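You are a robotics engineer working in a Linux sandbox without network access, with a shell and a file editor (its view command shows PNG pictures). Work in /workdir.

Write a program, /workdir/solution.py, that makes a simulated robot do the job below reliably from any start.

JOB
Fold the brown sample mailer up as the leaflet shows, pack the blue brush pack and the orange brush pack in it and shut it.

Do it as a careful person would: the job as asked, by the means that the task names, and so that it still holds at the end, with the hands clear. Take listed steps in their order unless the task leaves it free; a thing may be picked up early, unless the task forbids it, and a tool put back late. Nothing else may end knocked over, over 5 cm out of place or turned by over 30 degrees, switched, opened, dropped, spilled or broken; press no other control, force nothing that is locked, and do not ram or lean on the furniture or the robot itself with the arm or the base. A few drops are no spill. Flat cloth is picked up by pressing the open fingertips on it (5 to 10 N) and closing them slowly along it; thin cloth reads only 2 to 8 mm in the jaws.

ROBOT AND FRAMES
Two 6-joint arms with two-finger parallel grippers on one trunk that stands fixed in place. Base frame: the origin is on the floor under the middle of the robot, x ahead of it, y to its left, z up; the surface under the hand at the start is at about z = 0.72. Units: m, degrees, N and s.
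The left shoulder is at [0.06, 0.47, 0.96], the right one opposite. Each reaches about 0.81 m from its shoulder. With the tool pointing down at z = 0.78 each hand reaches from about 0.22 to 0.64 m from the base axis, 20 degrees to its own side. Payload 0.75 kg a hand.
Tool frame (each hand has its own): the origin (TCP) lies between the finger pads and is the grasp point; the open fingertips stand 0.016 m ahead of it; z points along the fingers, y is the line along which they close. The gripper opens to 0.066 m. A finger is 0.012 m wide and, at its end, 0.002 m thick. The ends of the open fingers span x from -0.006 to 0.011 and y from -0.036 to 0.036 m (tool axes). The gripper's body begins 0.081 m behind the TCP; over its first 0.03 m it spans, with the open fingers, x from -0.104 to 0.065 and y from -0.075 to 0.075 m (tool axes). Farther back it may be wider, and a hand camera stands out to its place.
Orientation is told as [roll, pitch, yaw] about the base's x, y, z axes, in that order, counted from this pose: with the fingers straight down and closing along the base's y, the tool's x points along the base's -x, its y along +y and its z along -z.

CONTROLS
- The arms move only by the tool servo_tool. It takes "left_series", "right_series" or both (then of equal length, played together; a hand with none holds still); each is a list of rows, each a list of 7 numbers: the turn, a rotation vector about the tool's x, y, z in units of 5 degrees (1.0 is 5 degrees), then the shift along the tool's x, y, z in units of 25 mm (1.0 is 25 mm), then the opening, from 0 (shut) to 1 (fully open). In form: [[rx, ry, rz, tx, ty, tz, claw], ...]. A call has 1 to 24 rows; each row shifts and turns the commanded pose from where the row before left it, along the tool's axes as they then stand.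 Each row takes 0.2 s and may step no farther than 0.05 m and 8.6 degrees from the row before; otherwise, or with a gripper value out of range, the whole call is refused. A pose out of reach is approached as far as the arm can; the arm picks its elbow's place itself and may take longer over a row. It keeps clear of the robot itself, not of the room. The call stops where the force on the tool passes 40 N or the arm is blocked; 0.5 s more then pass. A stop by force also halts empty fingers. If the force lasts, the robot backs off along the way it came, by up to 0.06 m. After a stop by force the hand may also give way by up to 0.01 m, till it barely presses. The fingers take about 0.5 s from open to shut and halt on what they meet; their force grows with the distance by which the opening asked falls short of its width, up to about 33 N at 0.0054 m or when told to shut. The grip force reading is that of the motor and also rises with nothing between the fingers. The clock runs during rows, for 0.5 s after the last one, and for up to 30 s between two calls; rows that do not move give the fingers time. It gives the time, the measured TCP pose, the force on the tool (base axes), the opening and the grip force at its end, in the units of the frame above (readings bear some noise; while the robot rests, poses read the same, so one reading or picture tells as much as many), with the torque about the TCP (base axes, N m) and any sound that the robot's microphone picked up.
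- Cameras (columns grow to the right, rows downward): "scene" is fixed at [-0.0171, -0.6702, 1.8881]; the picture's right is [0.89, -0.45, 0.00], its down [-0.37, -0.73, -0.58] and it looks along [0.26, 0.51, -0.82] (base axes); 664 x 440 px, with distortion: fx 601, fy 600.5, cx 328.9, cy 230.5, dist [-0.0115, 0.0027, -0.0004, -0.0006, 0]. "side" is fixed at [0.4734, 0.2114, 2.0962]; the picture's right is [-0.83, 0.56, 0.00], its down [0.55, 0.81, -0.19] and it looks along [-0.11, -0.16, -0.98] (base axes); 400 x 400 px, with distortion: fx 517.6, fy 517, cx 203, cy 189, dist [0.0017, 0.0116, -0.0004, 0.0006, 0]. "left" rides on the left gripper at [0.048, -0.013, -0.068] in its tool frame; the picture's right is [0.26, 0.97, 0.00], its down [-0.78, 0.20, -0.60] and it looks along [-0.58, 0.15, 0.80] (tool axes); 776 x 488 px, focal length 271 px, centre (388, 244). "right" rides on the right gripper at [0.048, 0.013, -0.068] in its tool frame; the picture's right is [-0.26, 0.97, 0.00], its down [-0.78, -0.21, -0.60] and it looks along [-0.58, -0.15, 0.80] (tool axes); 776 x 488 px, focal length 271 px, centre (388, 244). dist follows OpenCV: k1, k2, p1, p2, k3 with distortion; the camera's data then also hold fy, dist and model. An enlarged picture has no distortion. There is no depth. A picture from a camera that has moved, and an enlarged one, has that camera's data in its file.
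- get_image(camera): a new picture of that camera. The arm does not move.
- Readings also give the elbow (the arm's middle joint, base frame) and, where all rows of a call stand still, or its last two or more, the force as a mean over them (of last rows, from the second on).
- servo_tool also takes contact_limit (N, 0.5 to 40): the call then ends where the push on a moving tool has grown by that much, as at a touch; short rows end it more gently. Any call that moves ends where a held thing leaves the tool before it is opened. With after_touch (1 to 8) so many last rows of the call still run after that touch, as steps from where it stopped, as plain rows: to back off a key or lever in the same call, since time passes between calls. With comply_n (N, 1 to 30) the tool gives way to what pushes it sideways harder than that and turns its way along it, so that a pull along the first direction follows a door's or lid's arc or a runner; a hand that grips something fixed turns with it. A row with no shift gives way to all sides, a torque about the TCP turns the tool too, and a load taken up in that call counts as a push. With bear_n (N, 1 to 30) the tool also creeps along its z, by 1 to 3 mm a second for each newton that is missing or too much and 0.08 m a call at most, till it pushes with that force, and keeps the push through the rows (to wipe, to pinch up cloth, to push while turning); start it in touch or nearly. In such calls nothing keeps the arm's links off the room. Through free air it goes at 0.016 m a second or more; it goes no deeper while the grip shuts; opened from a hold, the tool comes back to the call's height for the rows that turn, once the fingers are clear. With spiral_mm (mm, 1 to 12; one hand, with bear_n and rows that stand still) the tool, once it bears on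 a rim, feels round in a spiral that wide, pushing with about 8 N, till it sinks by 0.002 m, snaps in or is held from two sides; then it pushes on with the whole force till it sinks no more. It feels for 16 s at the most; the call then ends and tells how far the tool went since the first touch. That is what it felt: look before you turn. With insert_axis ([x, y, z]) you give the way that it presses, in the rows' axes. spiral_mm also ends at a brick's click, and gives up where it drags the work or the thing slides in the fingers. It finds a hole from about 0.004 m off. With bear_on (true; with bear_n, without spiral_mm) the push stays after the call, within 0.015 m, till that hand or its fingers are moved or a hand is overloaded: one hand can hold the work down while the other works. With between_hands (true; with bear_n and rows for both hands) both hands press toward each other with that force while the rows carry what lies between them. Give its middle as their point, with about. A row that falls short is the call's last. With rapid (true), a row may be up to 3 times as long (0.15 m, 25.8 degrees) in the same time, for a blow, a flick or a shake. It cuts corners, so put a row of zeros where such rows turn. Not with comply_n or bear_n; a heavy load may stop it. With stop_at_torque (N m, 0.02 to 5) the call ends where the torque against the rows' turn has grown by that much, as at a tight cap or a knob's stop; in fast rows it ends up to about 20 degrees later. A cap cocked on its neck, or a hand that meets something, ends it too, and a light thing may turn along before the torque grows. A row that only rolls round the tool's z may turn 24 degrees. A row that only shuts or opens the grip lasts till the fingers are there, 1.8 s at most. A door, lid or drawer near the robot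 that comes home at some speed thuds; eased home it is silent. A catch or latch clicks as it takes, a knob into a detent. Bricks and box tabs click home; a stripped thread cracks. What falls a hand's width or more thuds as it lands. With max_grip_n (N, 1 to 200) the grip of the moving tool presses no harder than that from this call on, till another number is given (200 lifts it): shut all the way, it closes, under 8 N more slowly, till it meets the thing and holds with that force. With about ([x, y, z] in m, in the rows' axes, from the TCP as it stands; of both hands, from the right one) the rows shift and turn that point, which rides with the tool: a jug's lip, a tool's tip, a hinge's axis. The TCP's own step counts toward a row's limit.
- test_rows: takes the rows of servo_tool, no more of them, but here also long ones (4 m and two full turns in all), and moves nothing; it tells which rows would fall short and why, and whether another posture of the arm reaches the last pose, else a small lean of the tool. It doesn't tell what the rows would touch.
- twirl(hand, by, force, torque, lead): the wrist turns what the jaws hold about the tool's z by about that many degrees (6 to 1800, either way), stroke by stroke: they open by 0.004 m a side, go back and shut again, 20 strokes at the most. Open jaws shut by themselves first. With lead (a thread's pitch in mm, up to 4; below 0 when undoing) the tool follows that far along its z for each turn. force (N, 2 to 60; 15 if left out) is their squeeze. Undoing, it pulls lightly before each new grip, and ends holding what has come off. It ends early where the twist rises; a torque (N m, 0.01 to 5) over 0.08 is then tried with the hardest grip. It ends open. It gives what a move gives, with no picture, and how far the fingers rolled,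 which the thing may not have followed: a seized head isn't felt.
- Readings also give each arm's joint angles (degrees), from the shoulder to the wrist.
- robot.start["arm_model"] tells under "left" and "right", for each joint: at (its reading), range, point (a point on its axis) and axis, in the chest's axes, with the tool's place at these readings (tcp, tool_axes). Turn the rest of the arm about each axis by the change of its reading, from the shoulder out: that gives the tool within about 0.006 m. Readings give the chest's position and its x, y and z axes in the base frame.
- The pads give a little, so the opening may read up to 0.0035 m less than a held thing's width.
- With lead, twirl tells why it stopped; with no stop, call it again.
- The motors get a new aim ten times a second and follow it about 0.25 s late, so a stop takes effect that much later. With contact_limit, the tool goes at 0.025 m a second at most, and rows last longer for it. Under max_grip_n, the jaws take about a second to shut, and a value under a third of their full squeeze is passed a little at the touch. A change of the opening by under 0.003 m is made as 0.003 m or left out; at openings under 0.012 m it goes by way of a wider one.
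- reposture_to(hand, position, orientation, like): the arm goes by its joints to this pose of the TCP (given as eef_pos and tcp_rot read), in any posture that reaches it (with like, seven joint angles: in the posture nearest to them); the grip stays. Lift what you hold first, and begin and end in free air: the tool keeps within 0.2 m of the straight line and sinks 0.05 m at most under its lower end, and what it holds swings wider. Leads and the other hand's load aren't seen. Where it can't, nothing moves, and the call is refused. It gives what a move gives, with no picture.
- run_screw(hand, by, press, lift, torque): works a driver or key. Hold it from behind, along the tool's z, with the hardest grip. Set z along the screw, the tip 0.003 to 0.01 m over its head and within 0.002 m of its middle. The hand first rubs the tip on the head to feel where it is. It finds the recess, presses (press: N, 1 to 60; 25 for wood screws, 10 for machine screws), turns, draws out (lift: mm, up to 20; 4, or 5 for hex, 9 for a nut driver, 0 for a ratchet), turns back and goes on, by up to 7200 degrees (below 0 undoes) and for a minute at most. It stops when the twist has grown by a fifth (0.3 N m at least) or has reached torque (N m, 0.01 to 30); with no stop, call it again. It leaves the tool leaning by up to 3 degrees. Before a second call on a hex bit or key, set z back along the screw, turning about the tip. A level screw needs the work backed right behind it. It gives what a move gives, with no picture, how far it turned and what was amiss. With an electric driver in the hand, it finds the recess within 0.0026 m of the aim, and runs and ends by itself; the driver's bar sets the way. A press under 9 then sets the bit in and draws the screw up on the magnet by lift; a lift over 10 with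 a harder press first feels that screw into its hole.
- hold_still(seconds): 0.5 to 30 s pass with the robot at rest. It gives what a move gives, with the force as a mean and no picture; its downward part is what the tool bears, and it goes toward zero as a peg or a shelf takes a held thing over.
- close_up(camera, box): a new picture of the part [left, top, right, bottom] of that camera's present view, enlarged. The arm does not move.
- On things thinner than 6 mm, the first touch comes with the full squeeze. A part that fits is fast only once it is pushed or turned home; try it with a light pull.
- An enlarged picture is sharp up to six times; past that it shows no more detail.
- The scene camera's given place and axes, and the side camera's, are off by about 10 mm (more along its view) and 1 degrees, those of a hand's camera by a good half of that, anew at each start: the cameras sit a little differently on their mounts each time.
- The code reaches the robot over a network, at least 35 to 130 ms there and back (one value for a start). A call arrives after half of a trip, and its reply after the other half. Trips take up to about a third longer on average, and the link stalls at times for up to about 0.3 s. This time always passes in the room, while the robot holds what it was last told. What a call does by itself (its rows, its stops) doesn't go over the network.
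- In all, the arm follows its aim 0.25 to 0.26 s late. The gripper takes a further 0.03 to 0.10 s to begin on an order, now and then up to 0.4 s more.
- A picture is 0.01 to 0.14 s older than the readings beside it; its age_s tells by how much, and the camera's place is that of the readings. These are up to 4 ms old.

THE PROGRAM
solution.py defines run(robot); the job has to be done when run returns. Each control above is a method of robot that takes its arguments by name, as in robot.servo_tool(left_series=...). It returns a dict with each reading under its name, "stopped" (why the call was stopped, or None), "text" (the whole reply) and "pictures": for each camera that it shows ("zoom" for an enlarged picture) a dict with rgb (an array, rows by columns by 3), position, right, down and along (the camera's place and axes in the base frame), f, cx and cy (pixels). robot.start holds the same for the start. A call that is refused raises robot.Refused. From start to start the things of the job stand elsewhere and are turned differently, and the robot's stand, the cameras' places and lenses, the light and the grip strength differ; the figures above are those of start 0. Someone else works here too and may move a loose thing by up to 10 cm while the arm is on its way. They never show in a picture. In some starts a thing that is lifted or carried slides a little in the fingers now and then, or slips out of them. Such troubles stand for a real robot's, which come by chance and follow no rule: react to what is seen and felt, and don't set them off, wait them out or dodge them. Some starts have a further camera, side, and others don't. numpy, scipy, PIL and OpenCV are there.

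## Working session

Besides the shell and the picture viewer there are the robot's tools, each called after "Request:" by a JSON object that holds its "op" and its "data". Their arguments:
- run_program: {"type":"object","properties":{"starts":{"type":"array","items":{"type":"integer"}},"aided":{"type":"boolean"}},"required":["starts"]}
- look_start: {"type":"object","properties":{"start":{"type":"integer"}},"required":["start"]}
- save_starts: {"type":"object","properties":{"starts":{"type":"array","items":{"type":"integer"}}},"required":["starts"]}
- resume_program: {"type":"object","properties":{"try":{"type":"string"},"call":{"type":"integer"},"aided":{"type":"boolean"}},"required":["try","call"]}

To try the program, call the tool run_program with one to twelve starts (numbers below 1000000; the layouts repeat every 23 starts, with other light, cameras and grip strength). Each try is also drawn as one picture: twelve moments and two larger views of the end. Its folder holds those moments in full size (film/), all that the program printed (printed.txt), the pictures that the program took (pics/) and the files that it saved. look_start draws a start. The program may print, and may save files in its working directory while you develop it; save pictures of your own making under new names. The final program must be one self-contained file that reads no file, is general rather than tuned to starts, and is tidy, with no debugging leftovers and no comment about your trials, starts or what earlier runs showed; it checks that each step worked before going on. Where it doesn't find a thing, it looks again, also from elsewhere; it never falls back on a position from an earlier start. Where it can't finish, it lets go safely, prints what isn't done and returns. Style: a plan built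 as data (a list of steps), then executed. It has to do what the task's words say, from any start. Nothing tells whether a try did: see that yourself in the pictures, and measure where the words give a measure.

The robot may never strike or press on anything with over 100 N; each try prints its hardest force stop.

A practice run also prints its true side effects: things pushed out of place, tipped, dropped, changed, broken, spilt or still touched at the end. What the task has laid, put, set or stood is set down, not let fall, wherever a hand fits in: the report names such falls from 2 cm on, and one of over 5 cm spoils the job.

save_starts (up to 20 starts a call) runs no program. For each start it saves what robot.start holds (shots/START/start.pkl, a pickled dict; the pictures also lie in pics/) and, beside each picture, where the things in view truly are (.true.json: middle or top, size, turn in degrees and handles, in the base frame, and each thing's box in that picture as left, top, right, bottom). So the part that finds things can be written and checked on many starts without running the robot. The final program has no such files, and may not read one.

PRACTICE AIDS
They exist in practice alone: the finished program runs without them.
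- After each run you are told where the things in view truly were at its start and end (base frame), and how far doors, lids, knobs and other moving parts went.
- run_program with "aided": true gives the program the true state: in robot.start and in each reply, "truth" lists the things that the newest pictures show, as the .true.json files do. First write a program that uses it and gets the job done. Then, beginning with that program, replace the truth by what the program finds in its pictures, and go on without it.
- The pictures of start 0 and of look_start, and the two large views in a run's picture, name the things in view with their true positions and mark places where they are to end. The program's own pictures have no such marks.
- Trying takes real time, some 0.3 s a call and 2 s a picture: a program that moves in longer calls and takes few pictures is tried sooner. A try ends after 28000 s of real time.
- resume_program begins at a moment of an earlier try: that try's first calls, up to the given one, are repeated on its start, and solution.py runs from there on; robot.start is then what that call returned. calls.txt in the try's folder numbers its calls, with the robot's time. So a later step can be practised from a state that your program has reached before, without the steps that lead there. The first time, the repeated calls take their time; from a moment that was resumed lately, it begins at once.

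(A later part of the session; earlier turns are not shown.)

```bash
cd /workdir/dev; cat lib0.py kin.py model.py motion.py
```

```text
import numpy as np, json, pickle, cv2
from scipy.spatial.transform import Rotation as Rot
from PIL import Image
np.set_printoptions(precision=4,suppress=True,linewidth=160)
R0=np.diag([-1.,1.,-1.])
def rpy2R(r): return Rot.from_euler('xyz',r,degrees=True).as_matrix()@R0
def R2rpy(R): return Rot.from_matrix(R@R0).as_euler('xyz',degrees=True)
def rv(R): return Rot.from_matrix(R).as_rotvec()
def ex(v): return Rot.from_rotvec(v).as_matrix()
def unit(v): v=np.asarray(v,float); return v/np.linalg.norm(v)
def odd(r):
    for l in r['text'].split('\n'):
        if not l.startswith(('left_','right_','clock','chest','left joints allow','right joints allow','stops so far')) and 'of its own' not in l: print('  !',l)
class Bot:
    def __init__(s,robot):
        s.r=robot; s.last=robot.start; s.cmd={}; s.claw={}
        for h in ('left','right'):
            s.cmd[h]=s.pose(h); s.claw[h]=min(1,s.last[h+'_grip_width']/0.066)
    def pose(s,h): return np.array(s.last[h+'_eef_pos']),rpy2R(s.last[h+'_tcp_rot'])
    def rows(s,h,wps,step=0.03,ang=7):
        p,R=s.cmd[h]; c=s.claw[h]; out=[]
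        for w in wps:
            p1=p if w[0] is None else np.array(w[0],float); R1=R if w[1] is None else w[1]; c1=c if len(w)<3 or w[2] is None else w[2]
            d=rv(R.T@R1); n=int(max(1,np.ceil(np.linalg.norm(p1-p)/step),np.ceil(np.degrees(np.linalg.norm(d))/ang)))
            dp=(p1-p)/n
            for i in range(n):
                out.append(list(np.degrees(d/n)/5)+list(R.T@dp/0.025)+[c1]); R=R@ex(d/n); p=p+dp
            c=c1
        s.cmd[h]=(p,R); s.claw[h]=c
        return out
    def go(s,left=None,right=None,step=0.03,ang=7,**kw):
        ser={h:s.rows(h,w,step,ang) for h,w in (('left',left),('right',right)) if w}
        n=max(len(v) for v in ser.values())
        for h,v in ser.items(): v+= [[0]*6+[v[-1][6]]]*(n-len(v))
        for i in range(0,n,24):
            s.last=s.r.servo_tool(**{h+'_series':[[float(x) for x in r] for r in v[i:i+24]] for h,v in ser.items()},**kw)
            odd(s.last)
            if 'out of reach' in s.last['text']: raise RuntimeError('short')
            if s.last['stopped']: break
        return s.last
    def err(s,h):
        p,R=s.pose(h); pc,Rc=s.cmd[h]
        return 'err mm %s deg %s F %s'%(np.round((p-pc)*1000,1),np.round(np.degrees(rv(R@Rc.T)),1),s.last[h+'_wrist_force'])
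def proj(pic,P):
    d=np.asarray(P)-pic['position']; z=d@pic['along']
    return np.stack([pic['cx']+pic['f']*(d@pic['right'])/z,pic['cy']+pic['f']*(d@pic['down'])/z],-1)
def zoom_at(robot,cam,P,half):
    pic=robot.start['pictures'][cam]; u=proj(pic,P); h,w=pic['rgb'].shape[:2]
    r=half*pic['f']/((P-pic['position'])@pic['along']); ry=r*h/w
    cx=np.clip(u[0],r,w-r); cy=np.clip(u[1],ry,h-ry)
    return robot.close_up(camera=cam,box=[int(cx-r),int(cy-ry),int(cx+r),int(cy+ry)])
def frame(z,y):
    z=unit(z); y=unit(y-z*(np.dot(y,z))); return np.stack([np.cross(y,z),y,z],1)
UP,FORE,HAND=np.hypot(.3,.06),.3,.1997
BEND=np.degrees(np.arctan2(.06,.3))
def ik(h,p,R,flip=False):
    """joint angles (6) as read, for the wrist-down posture; None if out of reach"""
    sg=1 if h=='left' else -1
    w=np.asarray(p)-HAND*R[:,2]-[.06,.47*sg,.96]
    az=np.arctan2(w[1],w[0]); r=np.hypot(w[0],w[1]); d=np.hypot(r,w[2])
    c=(d*d-UP*UP-FORE*FORE)/(2*UP*FORE)
    if abs(c)>1: return None
    e=np.arccos(c); a=np.arctan2(r,w[2])-np.arctan2(FORE*np.sin(e),UP+FORE*np.cos(e))
    F=ex([0,0,az])@ex([0,a+e,0])   # z along the forearm
    Q=F.T@R
    q6=np.arccos(np.clip(Q[2,2],-1,1)); q5=np.arctan2(Q[1,2],Q[0,2]); q7=np.arctan2(Q[2,1],-Q[2,0])
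    if flip: q5,q6,q7=q5-np.sign(q5)*np.pi,-q6,q7-np.sign(q7)*np.pi
    return np.array([-sg*np.degrees(az),np.degrees(a)-BEND,np.degrees(e)+BEND,-sg*np.degrees(q5),np.degrees(q6),-np.degrees(q7)*sg])
def fk(h,q,full=False):
    sg=1 if h=='left' else -1; a=np.radians(q); p=np.array([.06,.47*sg,.96]); R=np.eye(3); J=[]
    for ax,ang,off in (((0,0,-sg),a[0],(0,0,0)),((0,1,0),a[1],(.06,0,.3)),((0,1,0),a[2],(0,0,.3)),((0,0,-sg),a[3],(0,0,0)),((0,1,0),a[4],(0,0,HAND)),((0,0,-sg),a[5],(0,0,0))):
        J.append((p,R@ax)); R=R@ex(np.array(ax)*ang); p=p+R@off
    return (p,R,J) if full else (p,R)
def gravity(h,q):
    """torque of gravity about each joint"""
    p,R,J=fk(h,q,True); sh,el,wr=J[1][0],J[2][0],J[4][0]
    mass=[(0.79,sh+(el-sh)*0.68,1),(0.32,el+(wr-el)*0.35,2),(0.41,el+(wr-el)*0.84,3),(0.115,wr+R[:,2]*0.047,4),(0.6,p+R@[-0.012,0,-0.095],5)]
    return np.array([sum(m*np.cross(c-o,[0,0,-9.81])@ax for m,c,k in mass if k>=j) for j,(o,ax) in enumerate(J)])
from scipy.ndimage import map_coordinates, gaussian_filter1d
THICK=0.0027
def _mirror(half): return half+[(x,-y) for x,y in half[::-1]]
def _panels():
    """name -> (parent, hinge point, hinge axis, outline); mm, on the flat blank"""
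    P={'floor':(None,(0,0),(0,1),_mirror([(-51.5,93.3),(51.5,93.3)])),
       'front':('floor',(-51.5,0),(0,1),_mirror([(-51.5,90),(-113.9,90),(-113.9,11.5),(-108,10),(-103.5,4.5)])),
       'back':('floor',(51.5,0),(0,-1),_mirror([(51.5,90),(114.5,90)])),
       'lid':('back',(114.5,0),(0,-1),_mirror([(114.5,82),(214.1,82)])),
       'tuck':('lid',(214.1,0),(0,-1),_mirror([(214.1,78.6),(251,78.6),(259,77),(265.5,72.5),(270.3,66),(272,58)]))}
    for n,s in (('L',1),('R',-1)):
        def add(name,parent,y,pts): P[name+n]=(parent,(0,s*y),(s,0),[(a,s*b) for a,b in pts])
        ear=[(54.8,90),(54.8,134),(58.8,138),(96.5,138),(111,113),(112.6,90)]
        add('fear','front',90,[(-a,b) for a,b in ear]); add('bear','back',90,ear)
        add('wing','lid',82,[(117.5,82),(118.5,91),(122,101),(128,111),(136,119.5),(147,128.5),(160,137),(189.3,137),(209,82)])
        add('outer','floor',93.3,[(-52.9,93.3),(52.9,93.3),(52.9,156.3),(-52.9,156.3)])
        add('top','outer'+n,156.3,[(-48.8,156.3),(48.8,156.3),(48.6,163),(-48.6,163)])
        add('inner','top'+n,163,[(-48.6,163),(48.6,163),(46,224.8),(10,224.8),(8.5,227.8),(-8.5,227.8),(-10,224.8),(-46,224.8)])
    return P
PANELS=_panels(); NAMES=list(PANELS); HINGES=NAMES[1:]
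def rot(axis,a):
    x,y,z=axis; K=np.array([[0,-z,y],[z,0,-x],[-y,x,0.]]); return np.eye(3)+np.sin(a)*K+(1-np.cos(a))*K@K
def panel_frames(ang):
    """rotation and shift that take each panel's flat points (mid plane z=0) to the mailer's frame"""
    Rs,ts={},{}
    for n,(par,h,ax,_) in PANELS.items():
        if par is None: Rs[n],ts[n]=np.eye(3),np.array([0,0,THICK/2]); continue
        r=rot((*ax,0),np.radians(ang.get(n,0))); h=np.array([*h,0])/1000
        Rs[n]=Rs[par]@r; ts[n]=ts[par]+Rs[par]@(h-r@h)
    return np.array([Rs[n] for n in NAMES]),np.array([ts[n] for n in NAMES])
def _samples(step=5.):
    S=[]; masks=np.zeros((len(NAMES),420,480),np.uint8)
    for i,n in enumerate(NAMES):
        poly=np.array(PANELS[n][3],float)
        cv2.fillPoly(masks[i],[np.round((poly[:,::-1]+[240,130])*16).astype(np.int32)],1,shift=4)
        sgn=np.sign(np.sum(poly[:,0]*np.roll(poly[:,1],-1)-poly[:,1]*np.roll(poly[:,0],-1)))
        loops=[(poly,sgn)]
        if n=='floor': loops+=[(np.array([(-10.9,s*87.7-2.1),(10.9,s*87.7-2.1),(10.9,s*87.7+2.1),(-10.9,s*87.7+2.1)]),-1) for s in (1,-1)]
        for pl,sg in loops:
            for a,b in zip(pl,np.roll(pl,-1,0)):
                L=np.linalg.norm(b-a); d=(b-a)/L; k=max(1,int(round(L/step)))
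                for u in (np.arange(k)+.5)/k:
                    p=a+u*(b-a); hinge=-1
                    for j,m in enumerate(NAMES):
                        par,h,ax,o=PANELS[m]
                        if par and (m==n or par==n) and abs(d@ax)>.999 and abs((p-h)@[ax[1],ax[0]])<.2 and sg==sgn and pl is poly:
                            along=np.array(o)@ax
                            if along.min()<p@ax<along.max(): hinge=j
                    S.append((i,*p,*d,sg*d[1],-sg*d[0],hinge))
    S=np.array(S); z=np.zeros((len(S),1))
    return S[:,0].astype(int),np.hstack([S[:,1:3]/1000,z]),np.hstack([S[:,3:5],z]),np.hstack([S[:,5:7],z]),S[:,7].astype(int),masks
S_PANEL,S_POINT,S_DIR,S_OUT,S_HINGE,MASKS=_samples()
def hidden(P,eye,Rs,ts,own,slack=0.002):
    """which points are hidden from the eye by a panel"""
    out=np.zeros(len(P),bool); far=np.linalg.norm(P-eye,axis=1)
    for i in range(len(NAMES)):
        e=(eye-ts[i])@Rs[i]; q=(P-ts[i])@Rs[i]
        with np.errstate(all='ignore'): u=e[2]/(e[2]-q[:,2])
        ok=(u>0)&((1-u)*far>slack)&(own!=i)
        h=np.round((e+np.where(ok,u,0)[:,None]*(q-e))[:,:2]*1000+[130,240]).astype(int)
        ok&=(h>=0).all(1)&(h<[420,480]).all(1)
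        out[ok]|=MASKS[i,h[ok,0],h[ok,1]]>0
    return out
def brownness(rgb):
    g=cv2.GaussianBlur(rgb.astype(np.float32),(0,0),0.7)
    return g
import re
SAG=np.array([0,0.2,0.13,0.3,0.3,0]); PLAY=np.array([0.19,0.45,0.1,0.22,0.27,0.22]); PLAY_LOAD=np.array([0,0.1,0.1,0,0,0])
KP=np.array([2.7,4.8,4.5,1.5,2.8,0.5])
MOUNT={'left':(np.array([0.0475,-0.0126,-0.0687]),ex([-0.5440,-0.4179,1.2643])),'right':(np.array([0.0475,0.0126,-0.0674]),ex([-0.4483,-0.5819,1.7593]))}
LOW,HIGH=np.array([-170,-100,25,-171,-101,-171]),np.array([170,67,170,170,123,171])
HANDS=('left','right'); SIDE={'left':1,'right':-1}; OTHER={'left':'right','right':'left'}; TABLE=0.72
class Short(Exception): pass
def load(h,q,F):
    p,R,J=fk(h,q,True); p=p+R[:,2]*0.016
    return np.array([np.cross(ax,p-o)@F for o,ax in J])
def attitude(body,mount):
    z=-unit(body); x=-unit(mount-z*np.dot(mount,z)); return np.stack([x,np.cross(z,x),z],1)
class Arm:
    def __init__(s,h): s.h=h; s.cal=np.zeros(12); s.side=np.zeros(6); s.offset=np.array([0,0.15,-0.1,0,0,0]); s.bear=np.zeros(3); s.shots=[]; s.cast=None
    def read(s,r):
        h=s.h; s.rp,s.rR=np.array(r[h+'_eef_pos']),rpy2R(r[h+'_tcp_rot']); told=np.delete(r[h+'_joint angles'],2); s.q=ik(h,s.rp,s.rR,told[4]<0)
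        if abs(told[4])<6 or s.q is None or abs(s.q-told).max()>3: s.q=told
        s.width=r[h+'_grip_width']*1000; s.force=np.array(r[h+'_wrist_force']); s.grip=r[h+'_gripper_force']
    @property
    def pose(s): return fk(s.h,s.q+s.cal[:6])
    def camera(s,q=None):
        p,R=fk(s.h,(s.q if q is None else q)+s.cal[:6]); return R@ex(s.cal[6:9])@MOUNT[s.h][1],p+R@(MOUNT[s.h][0]+s.cal[9:12])
    def joints(s,p,R,near):
        """the joint angles for a pose that lie nearest to others"""
        Q=[q-s.cal[:6] for q in (ik(s.h,p,R,flip) for flip in (False,True)) if q is not None]
        if not Q: raise Short('out of reach for the %s arm'%s.h)
        q=min(Q,key=lambda q:np.abs(q-near).sum())
        if (q<LOW-[3,3,7,3,3,3]).any() or (q>HIGH+2).any(): raise Short('the %s arm is at a joint limit'%s.h)
        return q
    def between(s,start,end,u):
        """joint angles on the straight way between two poses; a nearly straight wrist turns evenly instead"""
        (p,R,_,q),(p1,R1,_,q1)=start,end; even=q+(q1-q)*u; p=p+(p1-p)*u
        if q[4]*q1[4]>0 and min(abs(q[4]),abs(q1[4]))>15 and abs(q1-q)[3]<60: return s.joints(p,R@ex(rv(R.T@R1)*u),even)
        for _ in range(2):
            at,_,J=fk(s.h,even+s.cal[:6],True); even[:3]+=np.degrees(np.linalg.lstsq(np.array([np.cross(ax,at-o) for o,ax in J[:3]]).T,p-at,rcond=0.05)[0])
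        return even
    def order(s,q):
        g=gravity(s.h,q); return q-SAG*g-s.offset+(PLAY+PLAY_LOAD*abs(g))*s.side+load(s.h,q,s.bear)/KP
class Rig:
    def __init__(s,robot):
        s.r=robot; s.heard=''; s.holder=None; s.load=None; s.seen=None; s.target=None; s.astray=False; s.attempt=0; s.latched=set(); s.packs={}; s.arm={h:Arm(h) for h in HANDS}; s.take(robot.start)
        for a in s.arm.values(): a.claw=min(66,a.width); a.goal=a.pose; a.qg=a.q.copy(); a.cmd=(a.rp,a.rR); a.qc=a.q.copy()
    def take(s,r):
        s.last=r; s.heard+=''.join(re.findall('heard.*',r['text']))
        for a in s.arm.values(): a.read(r)
        s.upd(r)
    def swing(s,h,q,depth=0):
        """go straight to these joint angles"""
        a=s.arm[h]; a.side=np.clip(a.side+(q-a.q)/0.5,-1,1); a.bear=np.zeros(3)
        try: s.aim(h,a.order(q))
        except s.r.Refused as why:
            s.note('   refused %s'%why)
            if depth>1: raise Short(str(why))
            s.swing(h,(a.q+q)/2,depth+1); s.swing(h,q,depth+1)
        a.goal=fk(h,q+a.cal[:6]); a.qg=q
    def aim(s,h,q):
        a=s.arm[h]; p,R=fk(h,q); s.take(s.r.reposture_to(hand=h,position=p.tolist(),orientation=R2rpy(R).tolist(),like=[*q[:2],0,*q[2:]])); a.cmd=p,R; a.qc=q
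    def send(s,orders,rest=2,resume=True,**kw):
        """orders: hand -> list of (joint order, opening), all of one length"""
        hands=list(orders); steps=list(zip(*orders.values())); steps+=steps[-1:]*rest
        while steps:
            ser={h:[] for h in hands}; owner=[]; cmd={h:s.arm[h].cmd for h in hands}
            for i,step in enumerate(steps):
                ends={h:fk(h,q) for h,(q,_) in zip(hands,step)}
                n=int(1+max(max(np.linalg.norm(p-cmd[h][0])/0.046,np.linalg.norm(rv(cmd[h][1].T@R))/0.143) for h,(p,R) in ends.items()))
                if len(owner)+n>24: break
                for h,(q,c) in zip(hands,step):
                    (p,R),(p1,R1)=cmd[h],ends[h]; turn=rv(R.T@R1)/n
                    for k in range(n):
                        ser[h].append(np.round([*np.degrees(turn)/5,*R.T@(p1-p)/n/0.025,np.clip(c/66,0,1)],7).tolist()); R=R@ex(turn)
                cmd=ends; owner+=[i]*n
            before={h:(a.rp,a.rR) for h,a in s.arm.items() if h not in hands}
            s.take(s.r.servo_tool(**{h+'_series':v for h,v in ser.items()},**kw)); why=s.last['stopped']; done=owner[-1]
            if why:
                row=re.search(r'row (\d+)',why); done=owner[min(int(row[1]),len(owner))-1] if row else done
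            for h,(q,c) in zip(hands,steps[done]): a=s.arm[h]; a.cmd=cmd[h]; a.claw=c; a.qc=q
            if why and 'held thing left' in why:
                steps=steps[done:]*resume
                for h,pose in before.items(): a=s.arm[h]; a.cmd=pose; s.send({h:[(a.qc,a.claw)]},rest=0)
                for h in hands: s.aim(h,s.arm[h].qc)
            elif why or 'out of reach' in s.last['text']: raise Short(why or 'out of reach')
            else: steps=steps[done+1:]
    def move(s,h,way,step=0.01,ang=4,free=False,other=None,**options):
        """go straight through waypoints (position, axes, opening and perhaps joint angles); the other hand may go along"""
        paths={h:way,**({OTHER[h]:other} if other else {})}; tracks={h:[] for h in paths}; at={h:(*s.arm[h].goal,s.arm[h].claw,s.arm[h].qg) for h in paths}
        for points in zip(*paths.values()):
            to={h:(*w[:3],s.arm[h].joints(*w[:2],w[3] if len(w)>3 else at[h][3])) for h,w in zip(paths,points)}
            n=int(1+max(max(np.linalg.norm(p1-p)/step,np.degrees(np.linalg.norm(rv(R.T@R1)))/ang,abs(c1-c)/2000/step,abs(q1-q).max()/10) for (p,R,c,q),(p1,R1,c1,q1) in zip(at.values(),to.values())))
            for h in paths:
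                tracks[h]+=[(s.arm[h].between(at[h],to[h],u),at[h][2]+(to[h][2]-at[h][2])*u) for u in np.arange(1,n+1)/n]
            at=to
        orders={h:[] for h in paths}
        for h in paths:
            a=s.arm[h]; was=a.qg if a.bear.any() else a.q; a.goal=at[h][:2]; a.qg=at[h][3]
            for q,c in tracks[h]:
                a.side=np.clip(a.side+(q-was)/0.1,-1,1); was=q; orders[h].append((a.order(q),c))
        s.send(orders,**options)
        if free: a.offset+=0.3*np.clip(a.q-a.qg,-0.4,0.4)*(abs(a.side)>0.99)
    def here(s,h,shift=(0,0,0),back=0,width=None):
        """a waypoint beside the present one: shifted (mm, mailer axes) and drawn back along the fingers"""
        a=s.arm[h]; p,R=a.goal; return p+(s.M@shift-R[:,2]*back)/1000,R,a.claw if width is None else width
    def settle(s,h,within=0.001):
        """correct what the hand lacks of its goal in free air"""
        for _ in range(4):
            if np.linalg.norm(s.arm[h].pose[0]-s.arm[h].goal[0])>within: s.move(h,[s.here(h)],free=True)
    def bear(s,h,force):
        """from the next move on, bear down with about this force"""
        s.arm[h].bear=-force*UPWARD
    def press(s,h,force,tries=5):
        """lean on what the fingertips meet, with about this force (base axes)"""
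        a=s.arm[h]; a.bear=np.array(force,float)
        for _ in range(tries):
            was=a.pose[0]; a.side=np.clip(load(h,a.q,a.bear)/0.4,-1,1); s.send({h:[(a.order(a.q),a.claw)]}); a.goal=a.pose; a.qg=a.q.copy()
            if (a.pose[0]-was)@unit(force)<0.0006: break
    def finger(s,h,way):
        """where the tip of the finger on that side is (mm, mailer frame)"""
        a=s.arm[h]; p,R=a.pose; return (p+R@[0.004,np.sign(R[:,1]@s.M@way)*a.width/2000,0.016]-s.c)@s.M*1000
    def jaws(s,h,width,force=200): a=s.arm[h]; s.send({h:[(a.qc,width)]},max_grip_n=force)
    def wait(s,t): s.take(s.r.hold_still(seconds=t))
    def tip(s,P,body,mount,width=0,finger=None):
        R=s.M@attitude(body,np.array(mount,float)); side=0 if finger is None else np.sign(R[:,1]@s.M@finger)
        return s.c+(s.M@P-R@[4,side*width/2,16])/1000,R,width
    def on(s,panel,angles,P,body,mount,width=0,finger=None):
        Rs,ts=panel_frames(angles); R,t=Rs[NAMES.index(panel)],ts[NAMES.index(panel)]
        return s.tip(R@P+t*1000,R@body,R@mount,width,None if finger is None else R@finger)
sin=lambda a:np.sin(np.radians(a)); cos=lambda a:np.cos(np.radians(a))
```

```bash
cd /workdir/dev; cat plan.py see.py look.py
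```

```text
UPWARD=np.array([0,0,1.])
from scipy.ndimage import distance_transform_edt
from scipy.spatial import cKDTree
OUTSIDE=np.array([distance_transform_edt(m==0) for m in MASKS],np.float32)
def edges(*spans,step=14):
    G=np.stack(np.meshgrid(*[np.linspace(a,b,max(2,int((b-a)/step)+1)) for a,b in spans],indexing='ij'),-1); k=np.zeros(G.shape[:3],int)
    k[[0,-1]]+=1; k[:,[0,-1]]+=1; k[:,:,[0,-1]]+=1; return G[k>=2]
def hand_points(h,width=0):
    y=-13*SIDE[h]; P=[edges((-30,30),(-76,76),(-100,-70)),edges((-104,-30),(-24,24),(-135,-81)),edges((30,66),(y-14,y+14),(-95,-72)),edges((-30,30),(-40,40),(-280,-130),step=30)]
    for t in np.arange(78,21,-8):
        x0,x1,y=[np.interp(t,[0,20,56,66],v) for v in ((-1,-9,-24,-28),(9,16,30,34),(2,10.6,26,26))]; P.insert(0,[(x,s*(y+width/2),16-t) for x in (x0,4,x1) for s in (1,-1)])
    return np.vstack(P)
def clearance(P,angles,pushed=(),nearest=24,spare=5):
    """how far sets of points (mm, mailer frame) keep from the raised panels, and how deep they reach through the pushed one"""
    Rs,ts=panel_frames(angles); d=P[...,2].copy(); through=np.zeros(len(P))
    for n,R,t,out in zip(NAMES,Rs,ts*1000,OUTSIDE):
        if R[2,2]>0.99 and t[2]<8 and n not in pushed: continue
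        q=(P-t)@R; u=q[...,:2]+[130,240]; c=np.clip(u,0,[419,479]); beside=out[c[...,0].astype(int),c[...,1].astype(int)]+np.abs(u-c).sum(-1)
        if n in pushed: through=np.maximum(through,np.where((beside<2)&(q[...,2]<12),q[...,2]+2,0).max(1))
        else:
            d=np.minimum(d,np.hypot(beside,q[...,2])+np.where(np.arange(P.shape[1])<nearest,spare,0))
            depth=np.where(beside<1,q[...,2],0)[:,nearest:]; through=np.maximum(through,np.minimum(depth.max(1),-depth.min(1)))
    return d.min(-1),np.maximum(through,0)
def edge_gap(p,R,angles):
    """how far the cut edges keep from the body of hands at these poses (mm, mailer frame)"""
    Rs,ts=panel_frames(angles); E=(np.einsum('nij,nj->ni',Rs[S_PANEL],S_POINT)+ts[S_PANEL])[S_HINGE<0][::2]*1000; q=(E[E[:,2]>12]-p[:,None])@R
    return np.min([np.linalg.norm(np.maximum(abs(q-middle)-half,0),axis=-1).min(1,initial=99) for middle,half in (((0,0,-85),(30,76,15)),((48,0,-84),(18,27,12)),((-67,0,-108),(37,24,27)),((0,0,-190),(30,40,90)))],axis=0)
def ikv(h,p,R,flip):
    sg=SIDE[h]; w=p-HAND*R[:,:,2]-[.06,.47*sg,.96]
    az=np.arctan2(w[:,1],w[:,0]); r=np.hypot(w[:,0],w[:,1]); c=(r*r+w[:,2]**2-UP*UP-FORE*FORE)/(2*UP*FORE); e=np.arccos(np.clip(c,-1,1)); a=np.arctan2(r,w[:,2])-np.arctan2(FORE*np.sin(e),UP+FORE*np.cos(e))
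    Q=Rot.from_euler('ZY',np.stack([az,a+e],1)).as_matrix().transpose(0,2,1)@R
    q6=np.arccos(np.clip(Q[:,2,2],-1,1)); q5=np.arctan2(Q[:,1,2],Q[:,0,2]); q7=np.arctan2(Q[:,2,1],-Q[:,2,0])
    if flip: q5,q6,q7=q5-np.sign(q5)*np.pi,-q6,q7-np.sign(q7)*np.pi
    return np.degrees(np.stack([-sg*az,a,e,-sg*q5,q6,-q7*sg],1))+[0,-BEND,BEND,0,0,0]
BODY=np.array([(x,y,-70) for x in (-30,30) for y in (-76,76)]+[(-104,y,-85) for y in (-24,24)]+[(66,y,-72) for y in (-27,27)]+[(x,y,-130) for x in (-35,35) for y in (-40,40)])/1000
def room(b,h,p,R):
    """joint angles for poses, in both postures of the wrist, and how many degrees they have to spare"""
    q=np.vstack([ikv(h,p,R,flip) for flip in (False,True)])-b.arm[h].cal[:6]; p,R=fkv(h,q)[:2]; B=p[:,None]+BODY@R.transpose(0,2,1)
    return q,np.minimum.reduce([(q-LOW).min(1),(HIGH-q).min(1),600*np.maximum(B[...,0]-0.179,B[...,2]-0.855).min(1)])
def room_near(b,h,p,R,near):
    """the same, in whichever posture lies nearer to given joint angles"""
    q,spare=room(b,h,p,R); own=np.arange(len(q)); other=np.roll(own,len(p)); k=np.where(np.abs(q-near).sum(1)<np.abs(q[other]-near).sum(1),own,other)
    return q[k],spare[k]
def tilted(t,az): return ex(np.radians(t)*np.array([-sin(az),cos(az),0]))
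ATTITUDES=np.array([tilted(t,az)@attitude(UPWARD,np.array([cos(r),sin(r),0])) for t in range(0,66,8) for az in np.linspace(0,360,int(30*sin(t))+1,endpoint=False) for r in range(0,360,20)])
def steer(b,h,stations,keep=600,rigid=False,holding=False,turn=50):
    """for each station (poses, opening, angles, pushed panel, dislike) pick the pose that keeps the hand clear and the joints free"""
    p,R=b.arm[OTHER[h]].goal; other=cKDTree(((p-b.c)*1000+hand_points(OTHER[h],b.arm[OTHER[h]].claw)@R.T)@b.M); trail=[]
    for p,R,width,angles,pushed,dislike in stations:
        q,spare=room(b,h,p,R)
        if len(trail) in (0,len(stations)-1) and not holding: spare=np.minimum(spare,room_near(b,h,p+UPWARD*0.07-R[:,:,2]*0.035,R,q)[1])
        q,spare,i=q[spare>0],spare[spare>0],np.nonzero(spare>0)[0]%len(p)
        if not len(i): raise Short('no way for the %s hand'%h)
        each,k=np.unique(i,return_inverse=True); at,axes=(p[each]-b.c)@b.M*1000,b.M.T@R[each]; P=at[:,None]+hand_points(h,width)@axes.transpose(0,2,1)
        angles={**b.ang,**angles}; gap,through=clearance(P,angles,pushed); apart=other.query(P[:,::3],distance_upper_bound=60)[0].min(1)
        for sway in angles.get('sway',(0,)): gap=np.minimum(gap,edge_gap(at,axes,{**angles,'back':angles['back']+sway}))
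        cost=(np.maximum(14-gap,0)/3)**2+(through/2)**2+(np.maximum(14-P[:,24:,2].min(1),0)/1.2)**2+(np.maximum(30-apart,0)/4)**2
        cost=cost[k]+(np.maximum(12-spare,0)/4)**2+(dislike+np.zeros(len(p)))[i]
        if trail:
            links=total[:,None]+(((last[:,None]-q[None]).astype(np.float32)/20)**2).sum(-1)+1e3*(faced.reshape(-1,9)@R[i].reshape(-1,9).T<1+2*cos(turn)-1e-3)+1e4*rigid*(trail[-1][0][:,None]!=i)
            came=links.argmin(0); cost=cost+links.min(0)
        else: came=i*0; cost=cost+(((b.arm[h].qg-q)/(3 if holding else 150))**2).sum(-1)
        best=np.argsort(cost)[:keep]; total,last,faced=cost[best],q[best],R[i[best]]; trail.append((i[best],came[best],last))
    j=0; way=[]
    for (i,came,q),st in zip(trail[::-1],stations[::-1]): way.insert(0,(st[0][i[j]],st[1][i[j]],st[2],q[j])); j=came[j]
    b.steered(h,stations,way,total[0])
    return way
def poke(b,P,angles,pushed,dislike=0):
    """a station for the shut fingertips at P, in any attitude"""
    R=b.M@ATTITUDES; return b.c+(b.M@P-R@[4,0,16])/1000,R,0,angles,pushed,dislike
def point(panel,angles,P):
    Rs,ts=panel_frames(angles); i=NAMES.index(panel); return Rs[i]@P+ts[i]*1000
def leaned(b,P,body,across,width,angles,pushed=(),most=40,dislike=0,scale=25,pivot=0,step=8):
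    """a station for the finger on the side 'across' at P; the hand may lean about the line along which it closes"""
    across=unit(across); leans=np.arange(-most,most+1,step); side=np.cross(body,across); turns=[ex(across*np.radians(t)) for t in leans]
    ws=[b.tip(P-pivot*side*(side@turn@body),turn@body,turn@side*m,width,across) for turn in turns for m in (1,-1)]
    return np.array([w[0] for w in ws]),np.array([w[1] for w in ws]),width,angles,pushed,np.repeat((leans/scale)**2,2)+dislike
def carried(b,station,route):
    """the stations that one becomes as the mailer follows a route"""
    p,R=station[:2]
    return [(c+(p-b.c)@b.M@M.T,M@b.M.T@R,0,dict.fromkeys(HINGES,0),(),0) for M,c in map(turned,route)]
from scipy.optimize import least_squares
from scipy.spatial import ConvexHull
from scipy.linalg import block_diag
PACKS=('blue brush pack','orange brush pack')
def block(xs,ys,zs): return np.array([(x,y,z) for x in xs for y in ys for z in zs],float)
def finger_parts(width):
    """convex parts of both fingers (mm, tool frame)"""
    tip=np.vstack([block((-1,10),(0,2),(16,)),block((-9,14),(0,10.6),(-4,)),block((-24,21),(2,27),(-40,))])
    root=np.vstack([block((-24,24),(2,26),(-34,)),block((-26,26),(2,33),(-46,-72))])
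    return [(P+[0,width/2,0])*[1,s,1] for P in (tip,root) for s in (1,-1)]
def arm_parts(a,q=None):
    """convex parts of an arm (m, base frame)"""
    p,R,J=fk(a.h,(a.q if q is None else q)+a.cal[:6],True); y=-13*SIDE[a.h]
    hand=finger_parts(a.width if q is None else 66)+[block((-32,32),(-80,80),(-104,-68)),block((-108,0),(-30,30),(-150,-78)),block((20,72),(y-22,y+22),(-110,-64)),block((-45,45),(-48,48),(-240,-100))]
    cube=block(*[(-0.05,0.05)]*3)
    return [p+P@R.T/1000 for P in hand]+[np.vstack([J[i][0]+cube,J[k][0]+cube]) for i,k in ((1,2),(2,4))]
class View:
    """a picture, the place it was taken from, and its distance map to the outline of the brown board"""
    def __init__(s,pic,R,p):
        s.f,s.centre,s.R,s.p=pic['f'],np.array([pic['cx'],pic['cy']]),R,p; s.read=R,p; s.rgb=pic['rgb']; s.size=np.array(s.rgb.shape[1::-1])
        s.log=np.log(cv2.GaussianBlur(s.rgb.astype(np.float32),(0,0),0.8)+5); s.blind=np.zeros(s.rgb.shape[:2],np.uint8)
    def pixels(s,P,pose=None):
        R,p=pose or (s.R,s.p); d=(P-p)@R
        return s.centre+s.f*d[...,:2]/np.maximum(d[...,2:],1e-3)
    def fill(s,mask,P,grow=0):
        """paint a convex body"""
        if ((P-s.p)@s.R[:,2]<0.006).any():
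            P=(P[:,None,None]+(P[None]-P[:,None])[:,:,None]*np.linspace(0,0.5,12)[:,None]).reshape(-1,3); P=P[(P-s.p)@s.R[:,2]>0.006]
        if len(P)>2:
            hull=cv2.convexHull(np.round(s.pixels(P)*16).astype(np.int32)); cv2.fillConvexPoly(mask,hull,1,shift=4)
            if grow: cv2.polylines(mask,[hull],True,1,2*grow,shift=4)
    def at(s,image,uv,outside=0):
        return map_coordinates(image,[uv[...,1],uv[...,0]],order=1,cval=outside,output=np.float32)
    def free(s,P):
        uv=s.pixels(P); return (s.at(s.blind,uv,1)==0)&((P-s.p)@s.R[:,2]>0.02)&(uv>4).all(-1)&(uv<s.size-5).all(-1)
    def cast(s):
        """the colour cast, taken from the board on the table"""
        P=block(np.arange(0.2,0.62,0.004),np.arange(-0.15,0.5,0.004),[TABLE]); uv=s.pixels(P[s.free(P)]).astype(int); c=s.log[uv[:,1],uv[:,0]]
        c=c[:,:1]-c[:,1:]; c=c[(c[:,1]>0.33)&(c[:,1]<0.8)]
        if len(c)<200: return None
        counts,bins=np.histogram(c[:,1],np.arange(0.33,0.8,0.02))
        return np.median(c[abs(c[:,1]-bins[counts.argmax()])<0.06],axis=0)-[0.19,0.45]
    def sort_colours(s,cast):
        green,s.warm=np.moveaxis(s.log[...,:1]-s.log[...,1:]-cast.astype(np.float32),-1,0)
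        fits=np.minimum.reduce([s.warm-0.22,1.05-s.warm,0.16-abs(green-0.42*s.warm),s.log[...,0]-3.0])
        s.brown=cv2.morphologyEx((fits>0).astype(np.uint8),cv2.MORPH_OPEN,np.ones((3,3)))
        s.distance=distance_map(np.where(cv2.dilate(s.brown,np.ones((3,3)))>0,fits,-0.2)); s.shade=s.log[...,1].copy()
        blue=(s.warm<-0.25)&(green<-0.05)&(s.log[...,2]>3); orange=((s.warm>1.15)|(green-0.3*s.warm>0.17)&(s.warm>0.45))&(s.log[...,0]>3.5)
        s.colour={name:cv2.morphologyEx((m&(s.blind==0)).astype(np.uint8),cv2.MORPH_OPEN,np.ones((2,2))) for name,m in zip(PACKS,(blue,orange))}
        s.vote=np.where(s.blind|blue|orange|(s.log[...,0]<3.2),0,2.*s.brown-1)[::3,::3]
    def ground(s,uv,height):
        """the points at a height that these pixels show"""
        rays=np.c_[(uv-s.centre)/s.f,np.ones(len(uv))]@s.R.T
        return s.p+rays*((height-s.p[2])/np.minimum(rays[:,2],-0.01))[:,None]
    def shows(s,P,pose,angles):
        """which points neither the robot nor the mailer hides"""
        M,c=turned(pose); return s.free(P)&~hidden((P-c)@M,(s.p-c)@M,*panel_frames(angles),np.full(len(P),-1))
def distance_map(level):
    """signed distance (px) from the border of the region where level is positive"""
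    inside=cv2.morphologyEx((cv2.resize(level,None,fx=2,fy=2)>0).astype(np.uint8),cv2.MORPH_CLOSE,np.ones((5,5)))
    d=cv2.distanceTransform(1-inside,cv2.DIST_L2,5)-cv2.distanceTransform(inside,cv2.DIST_L2,5)
    return cv2.resize((d-0.5*np.sign(d))/2,None,fx=0.5,fy=0.5,interpolation=cv2.INTER_AREA).clip(-300,300)
def locate(view,mask,shapes,height,centre,reach,yaws,cell=0.004):
    """where flat shapes (mm) match a mask best: x, y, yaw, the share that matches and the share in view"""
    half=int(max(np.abs(P).max() for P in shapes)*1.3/1000/cell)+5; n=half+int(reach/cell); u=np.arange(-n,n+1)*cell
    G=block(centre[0]+u,centre[1]+u,[height]).reshape(len(u),len(u),3); seen=view.free(G).astype(np.float32); vote=(view.at(mask,view.pixels(G))*2-1)*seen; best=(-np.inf,)
    for yaw in yaws:
        shape=np.zeros((2*half+1,)*2,np.uint8)
        for P in shapes: cv2.fillPoly(shape,[np.round((placed(P/1000,(0,0,yaw))[:,::-1]/cell+half)*16).astype(np.int32)],1,shift=4)
        template=(2.*shape-cv2.dilate(shape,np.ones((7,7)))).astype(np.float32); score=cv2.matchTemplate(vote,template,cv2.TM_CCORR)
        i,k=np.unravel_index(score.argmax(),score.shape)
        if score[i,k]>best[0]: best=score[i,k],np.array([*G[i+half,k+half,:2],yaw]),(seen[i:i+2*half+1,k:k+2*half+1]*abs(template)).sum(),abs(template).sum()
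    return best[1],best[0]/max(best[2],1),best[2]/best[3]
def placed(P,pose): return P@ex([0,0,pose[2]])[:2,:2].T+pose[:2]
def turned(pose): return ex([0,0,pose[2]]),np.array([*pose[:2],TABLE])
OUTLINES=[np.array(PANELS[n][3],float) for n in NAMES]
def board_points(pose,angles,panels,P):
    """flat points of panels, in the base frame"""
    Rs,ts=panel_frames(angles); M,c=turned(pose)
    return (np.einsum('nij,nj->ni',Rs[panels],P)+ts[panels])@M.T+c
SOLIDS=[np.array([(*p,z) for p in o[ConvexHull(o).vertices] for z in (-1.35,1.35)])/1000 for o in OUTLINES]
def silhouette(view,pose,angles):
    mask=np.zeros_like(view.blind); Rs,ts=panel_frames(angles); M,c=turned(pose)
    for P,R,t in zip(SOLIDS,Rs,ts): view.fill(mask,(P@R.T+t)@M.T+c)
    return mask
def rim(view,pose,angles):
    """the edge points (panel, flat point) that this view shows against something else than the mailer"""
    where=lambda P:board_points(pose,angles,S_PANEL,P); lift=np.array([0,0,THICK/2]); W=where(S_POINT); uv=view.pixels(W)
    along=view.pixels(where(S_POINT+S_DIR*0.001))-uv; normal=along[:,::-1]*[1,-1]/(np.linalg.norm(along,axis=1)[:,None]+1e-9)
    side=lambda P:np.sign(((view.pixels(where(P))-uv)*normal).sum(1))[:,None]
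    normal=normal*side(S_POINT+S_OUT*0.001); P=S_POINT+lift*side(S_POINT+lift); uv=view.pixels(where(P)); mask=silhouette(view,pose,angles)
    keep=view.free(W)&(view.at(mask,uv+2.5*normal)<0.3)&(view.at(mask,uv+6*normal)<0.3)
    return S_PANEL[keep],P[keep]
def fit_camera(view,pose):
    """move a view's camera till the flat blank's outline fits; gives the fit's weight matrix, or None"""
    found,match,share=locate(view,view.brown,OUTLINES,TABLE,pose[:2],0.08,pose[2]+np.radians(np.arange(-12,13,2)))
    if match<0.6 or share<0.15: return None
    (M,c),(M1,c1)=turned(pose),turned(found); view.R,view.p=M@M1.T@view.R,c+M@M1.T@(view.p-c1)
    for scale in (6,2,0.7):
        P=board_points(pose,{},*rim(view,pose,{})); pivot=P.mean(0) if len(P) else c
        moved=lambda x:(ex(x[:3])@view.R,pivot+ex(x[:3])@(view.p-pivot)+x[3:])
        fit=least_squares(lambda x:np.r_[view.at(view.distance,view.pixels(P,moved(x-1)),50),(x[:3]-1)/0.05,(x[3:]-1)/0.02],np.ones(6),loss='cauchy',f_scale=scale,x_scale=[.01]*3+[.002]*3,diff_step=1e-4,max_nfev=25)
        view.R,view.p=moved(fit.x-1)
    good=abs(fit.fun[:-6])<1.5
    if good.sum()<60 or good.mean()<0.65: return None
    T=np.eye(6); T[3:,:3]=np.cross(np.eye(3),view.p-pivot).T
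    spread=T@np.linalg.inv(fit.jac.T@fit.jac)@T.T+np.diag([0.001]*3+[0.0003]*3)**2
    return np.linalg.cholesky(np.linalg.inv(spread)).T

def snap(b,h):
    """a picture from a hand's camera"""
    a=b.arm[h]; reply=b.r.get_image(camera=h); b.upd(reply); view=View(reply['pictures'][h],*a.camera()); view.q=a.q.copy()
    for P in arm_parts(a)[:4]: view.fill(view.blind,P,4 if a.shots else 14)
    for P in arm_parts(b.arm[OTHER[h]]): view.fill(view.blind,P,4)
    if b.load and h=='right': p,R=a.pose; view.fill(view.blind,p+b.load.corners@R.T,10)
    if a.cast is None: a.cast=view.cast()
    view.sort_colours(np.array([0.05,0.1]) if a.cast is None else a.cast); b.keep(view,h)
    return view
def solve_arms(b):
    """the joint and camera offsets of both arms, and the blank's place, that explain all shots"""
    def misfit(x):
        cals=dict(zip(HANDS,x[:24].reshape(2,12))); M,c=turned(x[24:]); out=[(x[24:]-pose_of(b))/[0.03,0.03,0.05]]
        for h,cal in cals.items():
            R0,p0=ex(cal[6:9])@MOUNT[h][1],MOUNT[h][0]+cal[9:]; out.append(cal/np.repeat([1,3,0.008,0.007],3))
            for q,Rc,pc,weight in b.arm[h].shots:
                p,R=fk(h,q+cal[:6]); out.append(weight@np.r_[rv(M.T@R@R0@Rc.T),(p+R@p0-c)@M-pc])
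        return np.concatenate(out)
    scale=np.r_[np.tile(np.repeat([1,1,0.01,0.003],3),2),0.003,0.003,0.01]; x0=np.r_[b.arm['left'].cal,b.arm['right'].cal,pose_of(b)]
    x=x0+scale*(least_squares(lambda u:misfit(x0+scale*(u-1)),np.ones(len(x0)),loss='soft_l1',f_scale=1.5,diff_step=1e-3,max_nfev=20).x-1)
    for h,cal in zip(HANDS,x[:24].reshape(2,12)): a=b.arm[h]; a.cal=cal; a.goal=fk(h,a.qg+cal[:6])
    set_pose(b,x[24:])
def shots_apart(b):
    """how far (mm) the shots disagree about the blank's place"""
    corners=block((-0.1,0.1),(-0.1,0.1),(0,)); errors=[]
    for a in b.arm.values():
        for q,Rc,pc,_ in a.shots: R,p=a.camera(q); errors.append(np.linalg.norm((corners-pc)@Rc@R.T+p-b.c-corners@b.M.T,axis=1).mean()*1000)
    b.note('shots %s'%np.round(errors,1))
    return max(errors)
def add_shot(b,h,view):
    weight=fit_camera(view,pose_of(b)); a=b.arm[h]; b.log(weight is None,'   no shot',h)
    if weight is not None:
        T=np.kron(np.eye(2),b.M); a.shots.append((view.q,b.M.T@view.R,(view.p-b.c)@b.M,weight@T)); solve_arms(b)
def fkv(h,Q):
    """tool positions and axes, elbows and wrists for rows of joint angles"""
    sg=SIDE[h]; a=np.radians(Q); turn=lambda seq,*v:Rot.from_euler(seq,np.stack(v,1)).as_matrix()
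    elbow=[.06,.47*sg,.96]+turn('ZY',-sg*a[:,0],a[:,1])@[.06,0,.3]; F=turn('ZY',-sg*a[:,0],a[:,1]+a[:,2]); wrist=elbow+F[:,:,2]*FORE
    R=F@turn('ZYZ',-sg*a[:,3],a[:,4],-sg*a[:,5]); return wrist+R[:,:,2]*HAND,R,elbow,wrist
def arm_points(b,h,Q,width):
    p,R,elbow,wrist=fkv(h,Q+b.arm[h].cal[:6]); hand=np.vstack([block((4,),(-width/2,width/2),(16,)),hand_points(h,width)]); hand=hand[hand[:,2]>-230]
    links=elbow[:,None]+(wrist-elbow)[:,None]*np.linspace(0,1,6)[:,None]
    return np.concatenate([p[:,None]+hand@R.transpose(0,2,1)/1000,(links[:,:,None]+block(*[(-0.035,0.035)]*3)).reshape(len(Q),-1,3)],1)
def gaps(b,h,Q,width):
    """how far (mm) an arm at these joint angles keeps from everything around it"""
    P=arm_points(b,h,Q,width); x,y,z=np.moveaxis(P,-1,0); g=b.arm[OTHER[h]]; other=cKDTree(arm_points(b,g.h,g.qg[None],g.claw)[0])
    leaflet=np.maximum.reduce([b.leaflet[0]+0.25*(z-TABLE)-x,abs(y-b.leaflet[1])-0.28,z-1.08]); tray=np.maximum(np.hypot(x-b.tray[0],y-b.tray[1])-0.13,z-TABLE-0.022)
    room=np.minimum.reduce([np.maximum(x-0.16,z-0.835),leaflet,tray,np.maximum(0.53-y,z-0.83)]).min(1)*1000; apart=other.query(P[:,::3],distance_upper_bound=0.1)[0].min(1)*1000-25
    gap,through=clearance((P-b.c)@b.M*1000,b.ang,nearest=0)
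    return np.minimum.reduce([room,apart,gap-through])
def travel(b,h,q,width=None,want=22):
    """go by the joints, round whatever is in the way"""
    a=b.arm[h]; width=a.claw if width is None else width; q0=a.qg
    def raised(q):
        p,R=fk(h,q+a.cal[:6]); Q,spare=room_near(b,h,p+[(0,0,0.07),(-0.03,0,0.15),(0,0.1*SIDE[h],0.1)],np.array([R]*3),q)
        return [[]]+[[v] for v in Q[:3][spare[:3]>0]]+[[np.r_[q[0],min(q[1],-5),95,q[3:]]]]
    ways=[np.array([q0,*u,*v,q]) for u in raised(q0) for v in raised(q)]+[np.array([q0,np.r_[HOME[h],q0[3:]],np.r_[HOME[h],q[3:]],q])]
    length=lambda w:np.abs(np.diff(w,axis=0)*[2,2,2,1,1,1]).max(1).sum(); best=(-np.inf,None); ends=gaps(b,h,np.array([q0,q]),max(width,a.claw))
    for way in sorted(ways,key=length):
        Q=np.vstack([np.linspace(u,v,int(np.abs((v-u)*[3,3,3,1,1,0.7]).max()/7)+2) for u,v in zip(way,way[1:])]); tips=fkv(h,Q)[0]
        need=np.minimum(want,np.min([e-2+150*np.linalg.norm(tips-t,axis=1) for e,t in zip(ends,tips[[0,-1]])],axis=0)); spare=(gaps(b,h,Q,max(width,a.claw))-need).min()
        if spare>best[0]: best=spare,way
        if spare>=0: break
    b.log(best[0]<-5 or len(best[1])>2,'   travel',h,len(best[1]),'%.0f'%best[0],ends.round())
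    for v in best[1][1:]: b.swing(h,v)
    if abs(width-a.claw)>1: b.jaws(h,width)
def viewpoints(b,h,targets,distances,count=500):
    """joint angles from which the hand's camera sees a target above its fingers"""
    rng=np.random.default_rng(0); R=ATTITUDES[rng.integers(len(ATTITUDES),size=8*count)]; a=b.arm[h]
    p=np.array(targets)[rng.integers(len(targets),size=len(R))]-R@unit([-0.22,0,1])*rng.choice(distances,len(R))[:,None]-R@MOUNT[h][0]
    q,spare=room_near(b,h,p,R,a.qg); return q[:len(p)][(spare[:len(p)]>8)&(abs(q[:len(p),4])>15)][:count]
def gather(b,h,count):
    """take pictures of the flat blank in postures that differ as much as they can, and calibrate the arm from them"""
    a=b.arm[h]; Q=viewpoints(b,h,[b.c+b.M@(x,y*SIDE[h],0) for x,y in ((0,0.03),(0.04,0.1),(-0.03,0.1))],(0.17,0.21,0.26,0.32)); Q=Q[gaps(b,h,Q,66)>(30 if a.shots else 50)]
    p,R=fkv(h,Q)[:2]; apart=lambda q:np.linalg.norm((Q-q)*[3,3,3,1,1.5,0.8],axis=1); tried=[shot[0] for shot in a.shots]; want=len(tried)+count
    for _ in range(count+4):
        worth=np.min([apart(q) for q in tried],axis=0)-0.25*apart(a.qg) if a.shots else 600*p[:,2]-300*R[:,2,2]-0.5*apart(a.qg)+sum(np.minimum(apart(q),60) for q in tried)
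        tried.append(Q[worth.argmax()])
        try: travel(b,h,tried[-1],66,30)
        except Short: continue
        add_shot(b,h,snap(b,h))
        if len(a.shots)==want: return
    raise Short('the %s camera does not find the flat mailer'%h)
```

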